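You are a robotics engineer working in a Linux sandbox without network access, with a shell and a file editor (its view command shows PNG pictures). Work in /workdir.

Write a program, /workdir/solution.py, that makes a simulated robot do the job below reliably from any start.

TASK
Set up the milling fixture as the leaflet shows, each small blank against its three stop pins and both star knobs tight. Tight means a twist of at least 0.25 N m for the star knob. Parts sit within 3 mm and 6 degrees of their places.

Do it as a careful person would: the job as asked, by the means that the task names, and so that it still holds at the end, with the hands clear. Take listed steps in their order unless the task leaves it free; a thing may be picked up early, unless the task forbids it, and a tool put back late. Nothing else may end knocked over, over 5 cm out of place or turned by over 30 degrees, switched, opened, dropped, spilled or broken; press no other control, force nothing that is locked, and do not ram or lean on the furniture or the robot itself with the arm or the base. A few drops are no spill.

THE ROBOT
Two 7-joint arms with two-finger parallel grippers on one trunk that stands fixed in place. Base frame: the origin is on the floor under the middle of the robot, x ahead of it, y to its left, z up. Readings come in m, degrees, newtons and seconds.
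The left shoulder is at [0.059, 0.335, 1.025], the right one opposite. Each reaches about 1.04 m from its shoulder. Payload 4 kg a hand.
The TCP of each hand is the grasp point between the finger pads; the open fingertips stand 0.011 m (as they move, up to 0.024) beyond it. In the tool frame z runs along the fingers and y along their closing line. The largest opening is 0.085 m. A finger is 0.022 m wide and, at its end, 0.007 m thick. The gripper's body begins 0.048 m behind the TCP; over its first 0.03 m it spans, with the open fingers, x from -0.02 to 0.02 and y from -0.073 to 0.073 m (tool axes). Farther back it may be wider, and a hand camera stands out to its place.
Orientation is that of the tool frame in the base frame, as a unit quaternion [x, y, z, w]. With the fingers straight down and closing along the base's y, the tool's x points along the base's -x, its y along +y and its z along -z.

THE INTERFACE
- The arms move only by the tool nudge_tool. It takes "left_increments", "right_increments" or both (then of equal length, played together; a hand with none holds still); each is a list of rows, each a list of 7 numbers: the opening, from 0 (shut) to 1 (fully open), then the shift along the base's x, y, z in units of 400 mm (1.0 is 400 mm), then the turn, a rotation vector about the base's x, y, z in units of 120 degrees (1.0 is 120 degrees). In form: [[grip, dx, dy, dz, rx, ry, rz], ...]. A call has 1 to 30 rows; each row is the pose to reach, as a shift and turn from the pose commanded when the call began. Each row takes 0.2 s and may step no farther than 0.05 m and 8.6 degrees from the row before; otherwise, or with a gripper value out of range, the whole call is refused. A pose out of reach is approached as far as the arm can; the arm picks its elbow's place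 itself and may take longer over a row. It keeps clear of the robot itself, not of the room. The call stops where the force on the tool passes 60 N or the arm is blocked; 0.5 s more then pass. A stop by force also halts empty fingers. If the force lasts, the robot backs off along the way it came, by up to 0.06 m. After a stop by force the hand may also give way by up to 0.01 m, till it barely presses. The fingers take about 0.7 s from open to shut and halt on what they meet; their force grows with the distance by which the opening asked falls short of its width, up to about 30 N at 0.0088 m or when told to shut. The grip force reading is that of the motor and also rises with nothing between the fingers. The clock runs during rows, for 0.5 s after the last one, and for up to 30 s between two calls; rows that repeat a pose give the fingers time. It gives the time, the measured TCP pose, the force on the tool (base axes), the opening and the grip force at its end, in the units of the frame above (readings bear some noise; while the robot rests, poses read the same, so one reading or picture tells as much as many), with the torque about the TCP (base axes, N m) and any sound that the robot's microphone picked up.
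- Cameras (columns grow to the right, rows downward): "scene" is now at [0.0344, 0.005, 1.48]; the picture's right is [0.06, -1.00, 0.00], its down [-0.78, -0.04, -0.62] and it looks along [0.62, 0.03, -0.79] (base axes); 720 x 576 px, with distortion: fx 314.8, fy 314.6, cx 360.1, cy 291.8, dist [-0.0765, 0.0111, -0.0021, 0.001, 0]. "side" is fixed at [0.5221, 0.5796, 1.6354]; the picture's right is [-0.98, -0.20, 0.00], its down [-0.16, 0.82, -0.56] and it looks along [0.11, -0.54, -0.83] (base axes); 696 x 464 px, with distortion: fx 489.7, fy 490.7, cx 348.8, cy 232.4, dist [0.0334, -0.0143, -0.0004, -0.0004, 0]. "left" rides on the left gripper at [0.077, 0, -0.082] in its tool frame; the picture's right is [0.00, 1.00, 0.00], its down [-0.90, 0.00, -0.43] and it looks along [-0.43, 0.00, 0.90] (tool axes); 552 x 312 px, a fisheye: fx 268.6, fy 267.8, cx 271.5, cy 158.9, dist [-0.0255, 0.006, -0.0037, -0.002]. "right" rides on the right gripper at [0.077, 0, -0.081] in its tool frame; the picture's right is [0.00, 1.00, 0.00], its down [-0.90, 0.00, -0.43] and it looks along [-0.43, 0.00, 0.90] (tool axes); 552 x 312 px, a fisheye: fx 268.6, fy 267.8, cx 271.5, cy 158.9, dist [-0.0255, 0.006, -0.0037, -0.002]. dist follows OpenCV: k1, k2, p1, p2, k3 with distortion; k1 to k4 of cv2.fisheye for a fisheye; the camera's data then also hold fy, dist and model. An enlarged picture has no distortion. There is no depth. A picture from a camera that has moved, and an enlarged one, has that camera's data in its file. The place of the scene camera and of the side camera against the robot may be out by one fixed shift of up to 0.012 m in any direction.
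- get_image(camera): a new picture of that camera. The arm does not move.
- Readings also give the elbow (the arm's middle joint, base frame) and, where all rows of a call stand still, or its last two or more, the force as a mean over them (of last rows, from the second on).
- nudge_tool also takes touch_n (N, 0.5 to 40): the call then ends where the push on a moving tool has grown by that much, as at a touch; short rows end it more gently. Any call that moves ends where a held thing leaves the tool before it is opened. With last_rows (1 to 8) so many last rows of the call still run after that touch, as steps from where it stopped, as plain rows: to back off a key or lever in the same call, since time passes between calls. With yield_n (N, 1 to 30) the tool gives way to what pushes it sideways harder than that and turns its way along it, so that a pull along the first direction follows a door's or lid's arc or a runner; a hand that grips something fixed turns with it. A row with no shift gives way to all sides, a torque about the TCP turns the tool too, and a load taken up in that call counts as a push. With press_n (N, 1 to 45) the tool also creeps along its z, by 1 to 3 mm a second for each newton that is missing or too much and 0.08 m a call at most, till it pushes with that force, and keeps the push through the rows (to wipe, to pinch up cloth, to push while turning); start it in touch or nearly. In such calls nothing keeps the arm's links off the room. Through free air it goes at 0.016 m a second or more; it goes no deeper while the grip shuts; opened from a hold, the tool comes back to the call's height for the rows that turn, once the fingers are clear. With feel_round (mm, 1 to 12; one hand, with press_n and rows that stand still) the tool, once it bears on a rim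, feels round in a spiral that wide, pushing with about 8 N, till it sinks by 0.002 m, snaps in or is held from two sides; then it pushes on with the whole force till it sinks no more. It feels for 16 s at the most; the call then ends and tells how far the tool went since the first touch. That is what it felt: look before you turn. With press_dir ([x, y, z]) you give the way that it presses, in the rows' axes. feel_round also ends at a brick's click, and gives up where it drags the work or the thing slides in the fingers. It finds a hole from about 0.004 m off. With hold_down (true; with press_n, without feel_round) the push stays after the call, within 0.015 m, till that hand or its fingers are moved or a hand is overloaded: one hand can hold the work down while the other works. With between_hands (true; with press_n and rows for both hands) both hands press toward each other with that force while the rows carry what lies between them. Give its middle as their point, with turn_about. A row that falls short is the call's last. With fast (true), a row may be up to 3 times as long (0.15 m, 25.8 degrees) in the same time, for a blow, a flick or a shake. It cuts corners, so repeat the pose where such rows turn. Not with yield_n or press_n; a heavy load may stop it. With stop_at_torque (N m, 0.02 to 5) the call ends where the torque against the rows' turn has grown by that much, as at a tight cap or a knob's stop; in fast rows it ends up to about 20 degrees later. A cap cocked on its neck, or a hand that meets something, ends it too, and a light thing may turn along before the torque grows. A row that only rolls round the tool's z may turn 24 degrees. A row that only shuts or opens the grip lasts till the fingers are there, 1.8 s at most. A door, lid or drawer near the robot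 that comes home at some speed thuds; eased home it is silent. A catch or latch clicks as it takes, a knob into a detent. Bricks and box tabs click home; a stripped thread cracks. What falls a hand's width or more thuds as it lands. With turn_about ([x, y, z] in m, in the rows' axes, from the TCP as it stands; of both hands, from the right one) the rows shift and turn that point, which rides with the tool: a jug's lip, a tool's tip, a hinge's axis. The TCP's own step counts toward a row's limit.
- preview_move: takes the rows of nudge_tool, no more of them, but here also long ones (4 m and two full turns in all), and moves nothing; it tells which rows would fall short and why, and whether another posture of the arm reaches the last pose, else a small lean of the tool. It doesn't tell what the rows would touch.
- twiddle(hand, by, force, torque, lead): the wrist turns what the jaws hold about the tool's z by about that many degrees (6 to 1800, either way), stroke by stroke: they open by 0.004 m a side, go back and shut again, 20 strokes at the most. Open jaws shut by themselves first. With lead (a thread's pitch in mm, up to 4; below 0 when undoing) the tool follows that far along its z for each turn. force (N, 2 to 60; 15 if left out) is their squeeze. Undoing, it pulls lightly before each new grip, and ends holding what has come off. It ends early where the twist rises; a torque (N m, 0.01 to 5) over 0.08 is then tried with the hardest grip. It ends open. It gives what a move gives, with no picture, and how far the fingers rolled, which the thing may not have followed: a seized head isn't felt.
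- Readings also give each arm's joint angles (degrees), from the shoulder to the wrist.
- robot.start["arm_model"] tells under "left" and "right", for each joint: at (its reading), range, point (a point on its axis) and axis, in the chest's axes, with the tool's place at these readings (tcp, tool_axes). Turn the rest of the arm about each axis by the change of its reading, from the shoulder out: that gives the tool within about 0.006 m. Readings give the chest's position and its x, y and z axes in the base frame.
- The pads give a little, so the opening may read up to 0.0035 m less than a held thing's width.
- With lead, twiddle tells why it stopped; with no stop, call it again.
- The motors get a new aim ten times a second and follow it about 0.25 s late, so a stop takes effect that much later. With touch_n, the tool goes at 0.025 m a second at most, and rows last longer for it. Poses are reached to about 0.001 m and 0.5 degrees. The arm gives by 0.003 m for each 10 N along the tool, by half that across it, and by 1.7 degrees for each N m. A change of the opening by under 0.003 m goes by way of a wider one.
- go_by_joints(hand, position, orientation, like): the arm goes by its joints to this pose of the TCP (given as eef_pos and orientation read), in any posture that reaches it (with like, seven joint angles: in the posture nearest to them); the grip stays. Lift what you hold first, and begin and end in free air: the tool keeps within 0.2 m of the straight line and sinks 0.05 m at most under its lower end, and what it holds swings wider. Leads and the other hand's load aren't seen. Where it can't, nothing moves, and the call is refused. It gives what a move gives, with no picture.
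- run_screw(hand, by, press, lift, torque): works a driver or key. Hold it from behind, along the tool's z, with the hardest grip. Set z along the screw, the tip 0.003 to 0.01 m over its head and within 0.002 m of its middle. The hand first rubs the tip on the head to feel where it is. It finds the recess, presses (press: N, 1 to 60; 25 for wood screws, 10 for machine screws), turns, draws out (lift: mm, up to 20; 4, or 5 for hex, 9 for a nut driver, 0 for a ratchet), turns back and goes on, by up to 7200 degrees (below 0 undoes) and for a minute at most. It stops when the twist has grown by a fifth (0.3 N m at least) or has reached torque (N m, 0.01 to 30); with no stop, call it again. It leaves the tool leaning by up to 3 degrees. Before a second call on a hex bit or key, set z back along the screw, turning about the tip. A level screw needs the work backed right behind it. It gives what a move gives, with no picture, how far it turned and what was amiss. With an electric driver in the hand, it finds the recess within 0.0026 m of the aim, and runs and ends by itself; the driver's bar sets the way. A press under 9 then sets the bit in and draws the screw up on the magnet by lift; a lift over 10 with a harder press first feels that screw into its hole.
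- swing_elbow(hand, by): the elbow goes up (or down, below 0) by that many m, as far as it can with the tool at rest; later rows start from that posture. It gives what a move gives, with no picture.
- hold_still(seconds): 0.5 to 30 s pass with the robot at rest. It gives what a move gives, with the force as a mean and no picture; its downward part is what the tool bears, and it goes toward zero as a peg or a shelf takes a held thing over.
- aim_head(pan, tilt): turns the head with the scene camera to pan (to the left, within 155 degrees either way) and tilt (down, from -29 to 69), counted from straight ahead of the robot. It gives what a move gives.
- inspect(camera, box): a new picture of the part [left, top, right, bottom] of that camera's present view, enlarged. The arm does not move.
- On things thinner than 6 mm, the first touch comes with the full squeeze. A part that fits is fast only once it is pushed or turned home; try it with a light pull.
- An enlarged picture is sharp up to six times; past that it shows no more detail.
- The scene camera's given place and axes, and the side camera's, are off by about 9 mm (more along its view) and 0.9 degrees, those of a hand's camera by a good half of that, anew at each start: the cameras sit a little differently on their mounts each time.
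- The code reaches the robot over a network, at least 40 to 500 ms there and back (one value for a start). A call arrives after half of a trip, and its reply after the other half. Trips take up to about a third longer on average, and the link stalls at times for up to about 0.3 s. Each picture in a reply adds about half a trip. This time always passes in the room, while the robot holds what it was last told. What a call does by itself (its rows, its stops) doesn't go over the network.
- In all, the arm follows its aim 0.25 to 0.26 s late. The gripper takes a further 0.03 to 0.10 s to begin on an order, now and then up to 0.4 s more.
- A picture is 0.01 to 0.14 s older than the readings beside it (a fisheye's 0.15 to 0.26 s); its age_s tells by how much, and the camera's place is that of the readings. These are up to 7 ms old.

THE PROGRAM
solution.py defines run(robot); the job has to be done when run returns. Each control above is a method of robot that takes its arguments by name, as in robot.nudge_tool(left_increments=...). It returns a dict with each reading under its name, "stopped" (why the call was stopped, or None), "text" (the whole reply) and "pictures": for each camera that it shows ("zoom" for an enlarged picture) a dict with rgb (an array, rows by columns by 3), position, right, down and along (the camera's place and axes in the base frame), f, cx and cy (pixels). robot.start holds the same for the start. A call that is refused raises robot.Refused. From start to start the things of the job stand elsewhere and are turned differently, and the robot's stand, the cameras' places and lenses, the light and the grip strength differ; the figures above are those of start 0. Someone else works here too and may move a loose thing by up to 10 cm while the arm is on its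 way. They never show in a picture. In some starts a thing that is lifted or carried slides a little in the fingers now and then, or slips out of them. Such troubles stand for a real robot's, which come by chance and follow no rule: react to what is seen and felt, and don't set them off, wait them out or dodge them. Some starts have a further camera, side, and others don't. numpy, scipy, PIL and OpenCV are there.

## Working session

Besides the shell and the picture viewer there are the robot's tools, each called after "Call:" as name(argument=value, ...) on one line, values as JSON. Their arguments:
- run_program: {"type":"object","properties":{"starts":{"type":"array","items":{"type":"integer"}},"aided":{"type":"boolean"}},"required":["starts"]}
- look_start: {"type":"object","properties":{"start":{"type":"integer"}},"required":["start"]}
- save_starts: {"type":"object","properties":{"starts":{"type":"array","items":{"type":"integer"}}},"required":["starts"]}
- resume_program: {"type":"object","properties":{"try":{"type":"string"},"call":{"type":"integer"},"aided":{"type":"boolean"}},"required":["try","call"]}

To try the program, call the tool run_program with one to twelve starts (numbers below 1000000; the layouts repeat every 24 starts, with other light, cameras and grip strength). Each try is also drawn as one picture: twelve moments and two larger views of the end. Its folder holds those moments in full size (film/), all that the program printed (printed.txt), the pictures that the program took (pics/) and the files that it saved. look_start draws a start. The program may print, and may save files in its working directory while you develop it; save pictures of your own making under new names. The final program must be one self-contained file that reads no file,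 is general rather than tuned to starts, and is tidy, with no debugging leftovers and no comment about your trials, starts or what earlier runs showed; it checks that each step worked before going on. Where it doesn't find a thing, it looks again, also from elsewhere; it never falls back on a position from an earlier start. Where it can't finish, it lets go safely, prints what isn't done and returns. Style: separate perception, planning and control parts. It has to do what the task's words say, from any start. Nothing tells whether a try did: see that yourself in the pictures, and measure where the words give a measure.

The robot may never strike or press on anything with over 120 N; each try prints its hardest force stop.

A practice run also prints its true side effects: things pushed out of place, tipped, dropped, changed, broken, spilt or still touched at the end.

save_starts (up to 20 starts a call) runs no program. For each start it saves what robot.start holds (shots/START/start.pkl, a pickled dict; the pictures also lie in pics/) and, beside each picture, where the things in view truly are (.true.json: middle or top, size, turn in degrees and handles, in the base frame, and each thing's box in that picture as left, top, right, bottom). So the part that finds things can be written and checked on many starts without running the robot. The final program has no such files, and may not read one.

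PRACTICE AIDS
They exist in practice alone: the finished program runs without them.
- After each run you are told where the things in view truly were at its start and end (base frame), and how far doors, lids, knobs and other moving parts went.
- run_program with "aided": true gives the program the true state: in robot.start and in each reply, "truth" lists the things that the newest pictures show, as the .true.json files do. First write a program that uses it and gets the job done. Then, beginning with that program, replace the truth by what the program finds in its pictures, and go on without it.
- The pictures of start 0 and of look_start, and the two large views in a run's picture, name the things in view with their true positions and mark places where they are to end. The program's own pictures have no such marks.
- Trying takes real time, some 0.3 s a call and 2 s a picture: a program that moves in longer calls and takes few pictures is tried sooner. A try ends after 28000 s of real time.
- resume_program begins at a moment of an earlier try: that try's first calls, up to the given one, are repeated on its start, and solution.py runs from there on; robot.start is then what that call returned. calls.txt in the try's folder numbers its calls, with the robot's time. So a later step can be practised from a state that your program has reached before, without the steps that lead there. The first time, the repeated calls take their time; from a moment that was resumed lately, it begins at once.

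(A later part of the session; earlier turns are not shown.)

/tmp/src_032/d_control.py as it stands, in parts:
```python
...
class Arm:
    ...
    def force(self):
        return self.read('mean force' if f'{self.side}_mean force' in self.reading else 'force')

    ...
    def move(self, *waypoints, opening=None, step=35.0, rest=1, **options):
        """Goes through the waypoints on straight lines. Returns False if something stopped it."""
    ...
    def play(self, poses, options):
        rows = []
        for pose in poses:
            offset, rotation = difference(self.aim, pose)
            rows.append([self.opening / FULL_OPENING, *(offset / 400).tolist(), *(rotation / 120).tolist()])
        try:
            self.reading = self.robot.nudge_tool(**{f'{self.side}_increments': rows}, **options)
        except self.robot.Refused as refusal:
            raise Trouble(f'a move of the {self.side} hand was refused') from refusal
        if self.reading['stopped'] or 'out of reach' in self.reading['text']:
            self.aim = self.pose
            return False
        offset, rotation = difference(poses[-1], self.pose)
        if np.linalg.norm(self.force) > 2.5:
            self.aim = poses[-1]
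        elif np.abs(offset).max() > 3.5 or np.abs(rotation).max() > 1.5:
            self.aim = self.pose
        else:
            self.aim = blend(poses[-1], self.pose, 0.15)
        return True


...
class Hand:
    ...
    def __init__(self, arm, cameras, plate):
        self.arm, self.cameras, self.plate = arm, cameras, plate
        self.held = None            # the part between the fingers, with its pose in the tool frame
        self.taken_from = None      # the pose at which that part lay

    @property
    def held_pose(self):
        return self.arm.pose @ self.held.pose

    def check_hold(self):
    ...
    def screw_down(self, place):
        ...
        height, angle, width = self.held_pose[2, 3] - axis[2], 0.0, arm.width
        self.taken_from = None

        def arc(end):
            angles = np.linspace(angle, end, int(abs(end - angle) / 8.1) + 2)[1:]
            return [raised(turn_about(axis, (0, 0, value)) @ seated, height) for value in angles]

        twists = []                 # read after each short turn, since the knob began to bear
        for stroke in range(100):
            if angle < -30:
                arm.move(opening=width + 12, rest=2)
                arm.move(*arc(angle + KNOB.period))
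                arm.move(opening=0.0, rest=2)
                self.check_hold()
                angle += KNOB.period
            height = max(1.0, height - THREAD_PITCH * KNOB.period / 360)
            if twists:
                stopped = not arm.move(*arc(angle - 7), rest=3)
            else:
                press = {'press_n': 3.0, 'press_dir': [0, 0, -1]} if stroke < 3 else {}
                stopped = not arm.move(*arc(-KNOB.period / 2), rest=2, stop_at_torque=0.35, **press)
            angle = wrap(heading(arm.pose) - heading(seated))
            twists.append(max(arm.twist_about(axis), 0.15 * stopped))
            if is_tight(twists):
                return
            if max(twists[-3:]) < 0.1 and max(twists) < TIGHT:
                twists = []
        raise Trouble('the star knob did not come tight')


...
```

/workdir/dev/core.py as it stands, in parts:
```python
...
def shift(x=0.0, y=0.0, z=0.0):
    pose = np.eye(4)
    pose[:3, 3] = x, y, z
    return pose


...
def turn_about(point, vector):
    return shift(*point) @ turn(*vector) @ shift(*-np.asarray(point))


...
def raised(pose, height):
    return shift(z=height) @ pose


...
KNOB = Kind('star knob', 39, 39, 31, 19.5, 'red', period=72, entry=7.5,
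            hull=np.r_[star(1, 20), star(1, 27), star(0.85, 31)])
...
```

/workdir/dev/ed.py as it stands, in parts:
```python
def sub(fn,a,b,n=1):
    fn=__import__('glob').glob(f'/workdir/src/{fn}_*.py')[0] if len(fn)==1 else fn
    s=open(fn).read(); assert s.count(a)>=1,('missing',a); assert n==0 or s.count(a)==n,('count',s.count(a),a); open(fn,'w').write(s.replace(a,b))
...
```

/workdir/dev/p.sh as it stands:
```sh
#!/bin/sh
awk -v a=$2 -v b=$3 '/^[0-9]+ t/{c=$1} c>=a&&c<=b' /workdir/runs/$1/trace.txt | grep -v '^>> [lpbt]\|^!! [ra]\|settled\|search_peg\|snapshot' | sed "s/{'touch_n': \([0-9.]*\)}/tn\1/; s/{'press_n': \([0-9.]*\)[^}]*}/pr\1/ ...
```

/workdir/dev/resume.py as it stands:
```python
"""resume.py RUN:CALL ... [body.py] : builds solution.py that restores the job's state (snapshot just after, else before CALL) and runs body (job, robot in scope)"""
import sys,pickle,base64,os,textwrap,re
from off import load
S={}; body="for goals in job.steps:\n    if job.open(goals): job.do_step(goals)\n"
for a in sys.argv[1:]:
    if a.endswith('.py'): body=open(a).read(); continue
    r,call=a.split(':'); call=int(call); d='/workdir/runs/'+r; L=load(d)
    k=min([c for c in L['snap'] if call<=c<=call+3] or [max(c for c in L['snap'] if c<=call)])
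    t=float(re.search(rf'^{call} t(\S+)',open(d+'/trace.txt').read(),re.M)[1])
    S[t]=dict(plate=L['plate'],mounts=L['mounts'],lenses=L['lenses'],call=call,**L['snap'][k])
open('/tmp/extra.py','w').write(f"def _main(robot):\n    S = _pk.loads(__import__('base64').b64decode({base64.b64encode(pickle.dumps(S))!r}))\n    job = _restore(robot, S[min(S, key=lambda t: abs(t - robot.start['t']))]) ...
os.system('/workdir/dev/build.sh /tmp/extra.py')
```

```bash
cd /workdir/dev; ./p.sh 033_start127 878 900 190;  ./p.sh 033_start127 1097 1104 190; ./p.sh 033_start127 1178 1186 290; ./p.sh 033_start127 1190 1236 190
```

```text
878 l n11 g0 d[ 4.3 3.8 -0.3] {'stop_at_torque': 0.35} <690.5 43.3 859.7 h-66.3 t21.9> F [-5.5 -3.5 4.1] T [-0.04, 0.2, -0.02] w36.0/27 
879 l n2 g48 d[0. 0. 0.] <690.5 43.2 859.7 h-66.4 t21.9> F [0. 0. 0.2] T [0.02, -0.02, 0.0] w47.9/0 
880 l n10 g48 d[-4. -3.7 -0.1] <690.6 45.0 858.1 h5.8 t21.8> F [-0.6 -0.8 0.7] T [0.02, 0.01, 0.0] w47.9/0 
881 l n2 g0 d[0. 0. 0.] <690.6 39.6 859.4 h5.8 t22.0> F [ 1.6 -4.4 0.3] T [-0.15, -0.01, 0.02] w37.0/27 
882 l n11 g0 d[ 4.1 3.7 -0.2] {'stop_at_torque': 0.35} <692.2 42.2 859.1 h-66.2 t22.3> F [-3.8 -7.1 2.6] T [-0.05, -0.14, 0.06] w37.0/27 
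883 l n2 g48 d[0. 0. 0.] <692.1 42.2 859.1 h-66.2 t22.3> F [ 0.1 -0.4 0.1] T [0.01, -0.01, -0.04] w48.0/0 
884 l n10 g48 d[-3.6 -0.2 -0.6] <690.5 46.8 856.9 h6.3 t21.5> F [ 0.1 -4.1 -1.2] T [0.0, 0.01, -0.04] w48.7/2 
885 l n2 g0 d[0. 0. 0.] <691.4 41.1 858.3 h6.0 t21.5> F [ 2.7 -8.4 -0.5] T [-0.13, -0.04, 0.0] w36.4/27 
886 l n11 g0 d[ 4.4 4.1 -0.3] {'stop_at_torque': 0.35} <693.4 42.5 858.3 h-66.1 t22.3> F [ 1.9 -14.9 0.1] T [-0.16, -0.05, -0.04] w35.6/25 
887 l n2 g48 d[0. 0. 0.] <693.4 42.5 858.3 h-66.0 t22.3> F [-0.2 -0.2 -0. ] T [0.0, -0.02, -0.02] w48.3/0 
888 l n10 g48 d[-4.9 -0.5 -0.1] <689.1 48.0 856.6 h5.9 t20.9> F [-2.5 -5.1 -0.8] T [-0.1, 0.08, -0.04] w48.9/2 
889 l n2 g0 d[0. 0. 0.] <688.7 41.2 858.5 h5.7 t21.1> F [ -1. -10.1 0.7] T [-0.11, 0.12, 0.04] w35.3/26 
890 l n11 g0 d[ 4.4 4.1 -0.3] {'stop_at_torque': 0.35} <692.4 44.7 858.1 h-66.3 t21.7> F [ -0.4 -13.4 0.8] T [-0.28, 0.12, -0.02] w35.3/27 
891 l n2 g48 d[0. 0. 0.] <692.4 44.6 858.2 h-66.1 t21.6> F [-0.2 -0.4 -0.3] T [0.01, -0.01, 0.0] w48.2/0 
892 l n10 g48 d[-4.3 -3.9 -0. ] <689.0 48.0 856.4 h5.7 t20.9> F [-3.1 -4.7 0.1] T [-0.07, 0.08, -0.06] w49.6/2 
893 l n2 g0 d[0. 0. 0.] <688.8 41.2 858.2 h5.7 t21.1> F [ -1.3 -10. 0.4] T [-0.31, 0.07, -0.01] w35.5/27 
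894 l n11 g0 d[ 4.4 4.1 -0.3] {'stop_at_torque': 0.35} <692.6 44.5 857.9 h-66.0 t21.8> F [ -0.4 -13.5 0.8] T [-0.15, 0.21, 0.03] w35.5/27 
895 l n2 g48 d[0. 0. 0.] <692.7 44.5 858.0 h-65.9 t21.8> F [-0.2 0.1 -0.2] T [0.02, 0.0, 0.0] w48.3/0 
896 l n10 g48 d[-4.4 -3.9 -0.1] <688.3 48.1 856.4 h5.8 t21.1> F [-1.4 -4.3 -1.7] T [-0.06, 0.09, -0.12] w49.6/2 
897 l n2 g0 d[0. 0. 0.] <688.4 41.2 858.2 h5.9 t21.1> F [ -1.2 -10.7 -0.6] T [-0.38, 0.04, -0.02] w35.5/27 
898 l n11 g0 d[ 4.4 4.1 -0.3] {'stop_at_torque': 0.35} <692.2 45.0 857.9 h-66.1 t21.6> F [ -0.8 -12.4 1.4] T [-0.29, 0.23, -0.04] w35.5/26 
899 l n2 g48 d[0. 0. 0.] <692.2 44.9 858.0 h-65.9 t21.6> F [ 0.1 -0.1 0.1] T [0.02, 0.01, 0.01] w48.4/0 
900 l n10 g48 d[-4.3 -3.9 -0.1] <688.5 47.9 856.9 h5.9 t20.8> F [-3.2 -4.7 -1.4] T [-0.05, 0.04, -0.05] w49.1/2 

1097 l n2 g0 d[0. 0. 0.] <689.2 40.9 855.4 h5.4 t20.8> F [ -3.8 -17.7 0.8] T [0.05, 0.05, -0.1] w35.6/26 
1098 l n11 g0 d[4.4 4.1 0. ] {'stop_at_torque': 0.35} <692.2 44.6 855.2 h-66.2 t22.1> F [ -1.4 -23.5 -0.3] T [-0.27, 0.06, 0.03] w35.6/27 
1099 l n2 g48 d[0. 0. 0.] <692.2 45.6 855.2 h-66.1 t22.1> F [ 0. -0.3 -0.1] T [0.0, 0.03, -0.02] w48.6/0 
1100 l n10 g48 d[-4.3 -4. 0. ] <688.4 48.4 852.9 h5.6 t20.5> F [ -6.1 -11.5 -0.2] T [-0.14, 0.07, -0.14] w50.4/6 
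1101 l n2 g0 d[0. 0. 0.] <688.3 40.5 855.2 h5.3 t20.5> F [ -4.7 -17.1 0.5] T [-0.18, 0.02, -0.05] w35.9/27 
1102 l n11 g0 d[4.4 4.1 0. ] {'stop_at_torque': 0.35} <691.8 45.5 854.9 h-66.3 t21.8> F [ -4.4 -20.5 0.4] T [-0.24, 0.04, -0.03] w35.6/27 
1103 l n2 g48 d[0. 0. 0.] <691.6 45.7 854.8 h-66.1 t21.6> F [-0.1 -0.2 -0. ] T [0.0, -0.02, -0.01] w48.5/0 
1104 l n10 g48 d[-4.2 -4. 0.1] <688.7 48.7 853.3 h5.7 t20.6> F [ -4.9 -12.9 -0.7] T [-0.18, 0.06, -0.1] w50.8/6 

1178 l n11 g0 d[4.4 4.1 0. ] {'stop_at_torque': 0.35} <692.8 43.6 854.7 h-66.2 t21.9> F [ -2.2 -28.5 0. ] T [-0.27, 0.0, 0.02] w35.6/27 
1179 l n2 g48 d[0. 0. 0.] <693.0 42.6 854.8 h-66.2 t21.9> F [-0.1 -0.2 0.1] T [-0.02, -0.04, 0.02] w48.4/0 
1180 l n10 g48 d[-4.5 -0.6 0.6] <692.8 48.0 852.4 h5.8 t20.3> F [ 2.4 -25.1 -5.5] T [-0.18, 0.06, 0.0] w52.7/11 
1181 l n2 g0 d[0. 0. 0.] <693.7 39.8 854.5 h5.9 t20.5> F [ 6.1 -31. -2.7] T [-0.37, 0.0, 0.05] w36.2/27 
1182 l n11 g0 d[4.4 4.1 0. ] {'stop_at_torque': 0.35} <691.1 42.0 854.5 h-66.4 t22.2> F [ -1.7 -34.7 -0.1] T [-0.43, -0.14, -0.05] w36.2/27 
1183 l n2 g48 d[0. 0. 0.] <701.5 79.7 853.1 h-65.3 t20.1> F [-2.1 -4.5 -0.3] T [0.06, 0.06, -0.1] w49.0/0 
1184 l n10 g48 d[-4.4 -4.1 0. ] <697.6 73.2 855.5 h6.6 t20.9> F [-0.4 3.2 3.6] T [-0.02, 0.03, 0.01] w51.0/0 
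1185 l n2 g0 d[0. 0. 0.] <696.1 70.2 853.4 h6.2 t20.6> F [-0.1 0.5 0.9] T [0.02, -0.02, 0.01] w0.0/21 
!! screw_down Trouble a star knob slipped out of the fingers
!! screw_on Trouble a star knob slipped out of the fingers
!! fit Trouble a star knob slipped out of the fingers
>> empty_hands
1186 l n16 g0 d[-196.1 379.8 146.6] <502.0 449.7 999.6 h15.2 t14.7> F [-0.5 0.3 0.1] T [0.0, -0.01, -0.01] w0.0/21 q [-3, 13, 14, 102, -4, 49, 4] 
 survey (view182, view183) rack<666.9 338.4 740.2 h86.9 t0.0> rack<597.2 -204.9 740.2 h80.9 t0.0> washer tray<581.1 35.2 740.2 h59.1 t0.0> thick washer<566.2 10.3 752.2 h59.1 t0.0> thick washer<596.0 60.1 752.2 h59.1 t0.0> backdrop<1060.5 -333.9 740.2 h0.0 t0.0> backdrop<996.5 -308.9 740.2
 = locate view184 star knob<693.5 41.1 815.7 h-0.1 t0.0> 3.00 -> (<694.9 41.3 815.7 h-15.7 t0.0>, 0.90) 0.0s
>> advance [1]
>> fit Transfer('right', star knob<694.9 41.3 815.7 h-15.7 t0.0>, <-3.9 -3.0 38.6 h54.0 t22.0>, 36, <693.5 41.1 815.7 h-24.1 t0.0>, 0.02, 16) star knob<693.5 41.1 815.7 h-0.1 t0.0>
>> screw_on Transfer('right', star knob<694.9 41.3 815.7 h-15.7 t0.0>, <-3.9 -3.0 38.6 h54.0 t22.0>, 36, <693.5 41.1 815.7 h-24.1 t0.0>, 0.02, 16) star knob<693.5 41.1 815.7 h-0.1 t0.0>
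>> grip Transfer('right', star knob<694.9 41.3 815.7 h-15.7 t0.0>, <-3.9 -3.0 38.6 h54.0 t22.0>, 36, <693.5 41.1 815.7 h-24.1 t0.0>, 0.02, 16) [52]

1190 r n18 g52 d[190.4 489.1 -99.8] <689.2 38.4 902.2 h38.2 t22.3> F [0.1 0.5 0.1] T [-0.01, -0.04, 0.01] w52.1/0 q [23, 50, -10, 60, 6, 47, 5] 
 = locate view185 star knob<694.9 41.3 815.7 h-15.7 t0.0> 7.00 -> (<693.0 40.8 815.7 h-18.5 t0.0>, 1.00) 0.1s
1192 r n11 g52 d[ -1.8 -0.1 -46.3] tn5.0 <688.4 42.6 856.2 h35.9 t22.1> F [0.3 0.2 1. ] T [-0.01, 0.03, 0.0] w52.1/0 
1193 r n2 g52 d[-0. -2.7 -1.5] <687.7 39.8 853.9 h35.2 t22.2> F [ 0.3 0.1 -0.2] T [0.03, -0.02, 0.04] w52.1/0 
1194 r n3 g0 d[0. 0. 0.] <688.7 38.5 854.9 h35.4 t22.1> F [ 0.2 -2.1 1.1] T [0.07, 0.04, 0.01] w35.9/27 
>> screw_down <693.5 41.1 815.7 h-0.1 t0.0>
1195 r n7 g0 d[0.3 5. 2.4] {'stop_at_torque': 0.35, 'press_n': 3.0, 'press_dir': [0, 0, -1]} <688.5 41.2 854.9 h-0.7 t22.1> F [-0.6 -4.9 2. ] T [0.05, 0.02, -0.01] w35.9/26 
1196 r n2 g48 d[0. 0. 0.] <688.5 41.1 854.9 h-0.5 t22.1> F [-0. 0.1 0.1] T [0.0, 0.0, 0.03] w47.8/0 
1197 r n10 g48 d[ 1.9 -5.4 0.1] <690.3 40.8 852.2 h71.4 t22.3> F [ 0. 0.5 -0.5] T [-0.04, -0.06, -0.01] w47.8/0 
1198 r n2 g0 d[0. 0. 0.] <692.2 40.0 852.8 h71.4 t22.2> F [ 1.7 -0.6 0. ] T [-0.03, 0.01, 0.02] w36.0/26 
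1199 r n11 g0 d[-1.9 1.9 3.6] {'stop_at_torque': 0.35, 'press_n': 3.0, 'press_dir': [0, 0, -1]} <692.5 40.8 852.3 h-0.8 t22.5> F [ 6.2 -0.6 3. ] T [-0.12, -0.05, 0.03] w36.0/26 
1200 r n2 g48 d[0. 0. 0.] <692.2 40.6 853.4 h-0.7 t22.0> F [ 0.2 -0.1 0.1] T [0.03, 0.0, -0.01] w47.4/0 
1201 r n10 g48 d[-1.6 -3.6 2.5] <687.4 37.1 851.0 h71.3 t22.2> F [-0.4 -0.3 -0.2] T [0.01, 0.0, -0.01] w47.4/0 
1202 r n2 g0 d[0. 0. 0.] <690.6 35.3 852.1 h71.2 t22.4> F [ 3.4 -0.4 0.2] T [-0.02, -0.17, -0.05] w37.5/27 
1203 r n11 g0 d[1.3 5.5 4.9] {'stop_at_torque': 0.35, 'press_n': 3.0, 'press_dir': [0, 0, -1]} <687.9 40.6 851.6 h-0.8 t22.0> F [-3. -3.7 2.5] T [0.04, 0.03, -0.02] w37.5/27 
1204 r n2 g48 d[0. 0. 0.] <687.9 40.6 851.7 h-0.7 t22.0> F [-0.1 -0. -0. ] T [-0.02, 0.01, 0.0] w48.3/0 
1205 r n10 g48 d[ 2.7 -3.6 4.2] <691.8 39.0 853.8 h71.2 t22.1> F [ 0.3 -0.3 0.6] T [-0.01, -0.02, -0.01] w48.3/0 
1206 r n2 g0 d[0. 0. 0.] <692.0 38.9 854.2 h71.2 t22.2> F [-0.4 0. -0.1] T [0.02, -0.03, 0.01] w36.5/27 
1207 r n11 g0 d[-2.3 5.1 0.5] {'stop_at_torque': 0.35} <691.6 40.6 854.0 h-0.9 t22.3> F [ 1.9 -3. 0. ] T [0.12, 0.07, -0.01] w36.5/27 
1208 r n2 g48 d[0. 0. 0.] <689.5 43.4 854.7 h-1.0 t22.4> F [ 0. -0.6 -0.1] T [0.0, -0.01, -0.02] w47.8/0 
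1209 r n10 g48 d[ 1.8 -5.7 0.2] <690.5 37.8 854.6 h71.0 t22.2> F [-0.3 -0.7 -0.3] T [0.02, -0.01, -0.04] w47.8/0 
1210 r n2 g0 d[0. 0. 0.] <691.2 37.5 855.5 h71.1 t22.3> F [ 1.3 -0.5 0.8] T [-0.01, -0.01, 0.02] w36.7/27 
1211 r n11 g0 d[-2. 5.4 0.2] {'stop_at_torque': 0.35} <690.2 40.9 855.0 h-0.6 t22.5> F [ 2.9 -3.6 1.2] T [0.04, -0.02, 0.03] w36.7/26 
1212 r n2 g48 d[0. 0. 0.] <690.2 40.9 854.9 h-0.6 t22.5> F [0.1 0.1 0.2] T [0.0, -0.03, -0.01] w48.3/0 
1213 r n10 g48 d[ 1.7 -5.4 0.1] <690.8 37.8 855.4 h71.4 t22.1> F [0.7 0. 0.5] T [0.0, 0.0, -0.02] w48.3/0 
1214 r n2 g0 d[0. 0. 0.] <691.5 37.6 855.3 h71.4 t22.2> F [1.9 0.3 0.1] T [0.04, 0.03, 0.0] w36.7/27 
1215 r n11 g0 d[-2.1 5.4 0.2] {'stop_at_torque': 0.35} <690.5 39.1 855.3 h37.4 t22.4> F [ 1.1 0.8 -0.4] T [-0.01, -0.03, -0.15] w36.7/27 STOP the torque grew by the amount asked 
1216 r n4 g0 d[-1.9 0.8 0.6] <690.5 39.3 855.3 h31.2 t22.3> F [ 4.9 0.2 -1.7] T [-0.07, -0.2, 0.35] w36.7/27 
1217 r n4 g0 d[-0.1 0.5 0. ] <690.4 39.6 855.3 h25.3 t22.5> F [ 5.2 -0.1 -2.5] T [0.26, 0.04, 0.32] w36.7/26 
1218 r n4 g0 d[-0. 0.5 0. ] <691.7 39.9 855.3 h19.1 t22.5> F [ 7.2 0.5 -3.2] T [0.2, -0.13, 0.24] w36.7/27 
1219 r n4 g0 d[0. 0.5 0. ] <692.6 39.5 855.6 h12.8 t22.5> F [9.8 1.7 0.2] T [0.13, -0.16, 0.11] w36.1/27 
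1220 r n4 g0 d[0.1 0.6 0. ] <691.0 39.3 855.5 h7.1 t22.2> F [ 3.4 -1.9 0.3] T [0.18, -0.04, 0.26] w36.1/27 
1221 r n4 g0 d[0.1 0.5 0. ] <690.7 39.0 855.5 h0.8 t22.4> F [ 2.2 -2.6 0.3] T [0.0, -0.05, 0.17] w36.1/28 
1222 r n2 g48 d[0. 0. 0.] <688.4 42.7 855.8 h0.8 t22.4> F [ 0.3 -0.5 0. ] T [0.02, 0.0, -0.02] w47.9/0 
1223 r n11 g48 d[ 2.1 -5.7 0. ] <690.8 36.7 855.6 h73.3 t21.9> F [0.1 0.7 0.2] T [-0.02, 0.05, -0.03] w47.9/0 
1224 r n2 g0 d[0. 0. 0.] <692.9 35.7 855.9 h73.0 t22.1> F [ 2.1 -0.8 0.1] T [-0.02, 0.04, 0.03] w36.9/27 
1225 r n4 g0 d[-0.8 0.6 0. ] <692.6 36.0 856.0 h66.7 t22.2> F [ 4.5 -0.9 -0.2] T [-0.03, -0.17, 0.26] w35.8/25 
1226 r n4 g0 d[-0.4 0.4 0. ] <691.8 36.7 856.0 h60.4 t22.4> F [7.1 0.9 0.1] T [0.03, -0.15, 0.22] w36.2/26 
1227 r n4 g0 d[-0.4 0.4 0. ] <691.7 37.9 856.0 h54.3 t22.4> F [ 6.8 0.4 -0.1] T [-0.04, -0.21, 0.33] w36.2/26 
1228 r n4 g0 d[-0.3 0.4 0. ] <690.5 37.2 856.1 h48.4 t21.9> F [ 3.5 -1.7 0.4] T [-0.03, -0.12, 0.37] w36.7/27 
1229 r n4 g0 d[-0.2 0.5 0. ] <690.5 38.4 856.0 h42.5 t22.3> F [ 3. -1.3 0. ] T [-0.13, -0.11, 0.35] w37.0/26 
1230 r n4 g0 d[-0.2 0.5 0. ] <689.7 38.7 856.0 h36.0 t22.2> F [ 2.2 -1.8 0.8] T [-0.07, -0.02, 0.2] w37.0/26 
1231 r n4 g0 d[-0.2 0.6 0. ] <690.9 40.1 856.0 h29.6 t22.2> F [ 4.6 -0.4 0.2] T [0.04, 0.06, 0.2] w36.0/26 
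1232 r n4 g0 d[-0.1 0.6 0. ] <691.5 40.4 855.9 h23.1 t22.4> F [ 5.7 -1.1 0.1] T [0.09, -0.02, 0.45] w36.5/26 
1233 r n4 g0 d[-0. 0.6 0. ] <691.0 40.0 856.0 h16.7 t22.4> F [ 4.9 -2.3 0.1] T [-0.05, -0.17, 0.37] w36.8/26 
1234 r n3 g44 d[0. 0. 0.] <691.0 40.0 856.0 h16.7 t22.4> F [ 0.1 0. -0.1] T [0.01, -0.01, 0.02] w43.8/0 
1235 r n6 g44 d[ 0. 0. 46.] <688.0 42.6 902.8 h16.2 t22.4> F [0.2 0. 0. ] T [-0.01, 0.01, 0.0] w43.8/0 
1236 r n18 g44 d[-188.7 -491.2 98. ] <500.0 -449.4 998.4 h-15.0 t14.8> F [-0.1 -0.5 -0.1] T [0.06, 0.01, 0.01] w43.8/0 q [-5, 12, 12, 103, -4, 49, 4] 
 survey (view186, view187) rack<666.9 338.4 740.2 h86.9 t0.0> rack<597.2 -205.0 740.2 h80.9 t0.0> washer tray<581.1 35.2 740.2 h59.2 t0.0> thick washer<566.2 10.3 752.2 h59.2 t0.0> thick was
 = locate view188 star knob<693.5 41.1 815.7 h-0.1 t0.0> 3.00 -> (<693.4 41.3 815.7 h-24.7 t0.0>, 0.94) 0.0s
```

```bash
cd /workdir/dev; cp -r ../src /tmp/src_033; python3 - <<'E'
from ed import *
sub('d',"""        if np.linalg.norm(self.force) > 2.5:
            self.aim = poses[-1]
""","""        if np.linalg.norm(self.force) > 2.5 or np.allclose(poses, self.aim):
            self.aim = poses[-1]
""")
sub('d',"for stroke in range(100):","for stroke in range(75):")
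sub('d',"""if stroke < 3 else {}
                stopped = not arm.move(*arc(-KNOB.period / 2), rest=2, stop_at_torque=0.35, **press)
""","""if stroke < 3 and height > 1 else {}
                stopped = not arm.move(*arc(-KNOB.period / 2), rest=2, stop_at_torque=0.35, **press)
                relief[:2] += 0.15 * arm.force[:2]
""")
sub('d',"""        self.taken_from = None

        def arc(end):
            angles = np.linspace(angle, end, int(abs(end - angle) / 8.1) + 2)[1:]
            return [raised(turn_about(axis, (0, 0, value)) @ seated, height) for value in angles]
""","""        relief = np.zeros(2)        # how far the hand has given way to the stud's push from the side
        self.taken_from = None

        def arc(end):
            angles = np.linspace(angle, end, int(abs(end - angle) / 8.1) + 2)[1:]
            return [shift(*relief, height) @ turn_about(axis, (0, 0, value)) @ seated for value in angles]
""")
sub('d',"relief[:2] += 0.15","relief += 0.15")
E
sed -n '/def screw_down/,/did not come tight/p' ../src/d_control.py; python3 resume.py 033_start127:777
```

```text
    def screw_down(self, place):
        """Turns the held knob, which bears on its stud, down to its place and tight, a lobe each stroke."""
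        arm = self.arm
        axis = origin(place)
        seated = shift(*axis - origin(self.held_pose)) @ arm.pose
        height, angle, width = self.held_pose[2, 3] - axis[2], 0.0, arm.width
        relief = np.zeros(2)        # how far the hand has given way to the stud's push from the side
        self.taken_from = None

        def arc(end):
            angles = np.linspace(angle, end, int(abs(end - angle) / 8.1) + 2)[1:]
            return [shift(*relief, height) @ turn_about(axis, (0, 0, value)) @ seated for value in angles]

        twists = []                 # read after each short turn, since the knob began to bear
        for stroke in range(75):
            if angle < -30:
                arm.move(opening=width + 12, rest=2)
                arm.move(*arc(angle + KNOB.period))
                arm.move(opening=0.0, rest=2)
                self.check_hold()
                angle += KNOB.period
            height = max(1.0, height - THREAD_PITCH * KNOB.period / 360)
            if twists:
                stopped = not arm.move(*arc(angle - 7), rest=3)
            else:
                press = {'press_n': 3.0, 'press_dir': [0, 0, -1]} if stroke < 3 and height > 1 else {}
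                stopped = not arm.move(*arc(-KNOB.period / 2), rest=2, stop_at_torque=0.35, **press)
                relief += 0.15 * arm.force[:2]
            angle = wrap(heading(arm.pose) - heading(seated))
            twists.append(max(arm.twist_about(axis), 0.15 * stopped))
            if is_tight(twists):
                return
            if max(twists[-3:]) < 0.1 and max(twists) < TIGHT:
                twists = []
        raise Trouble('the star knob did not come tight')
1913 dev/core.py
```

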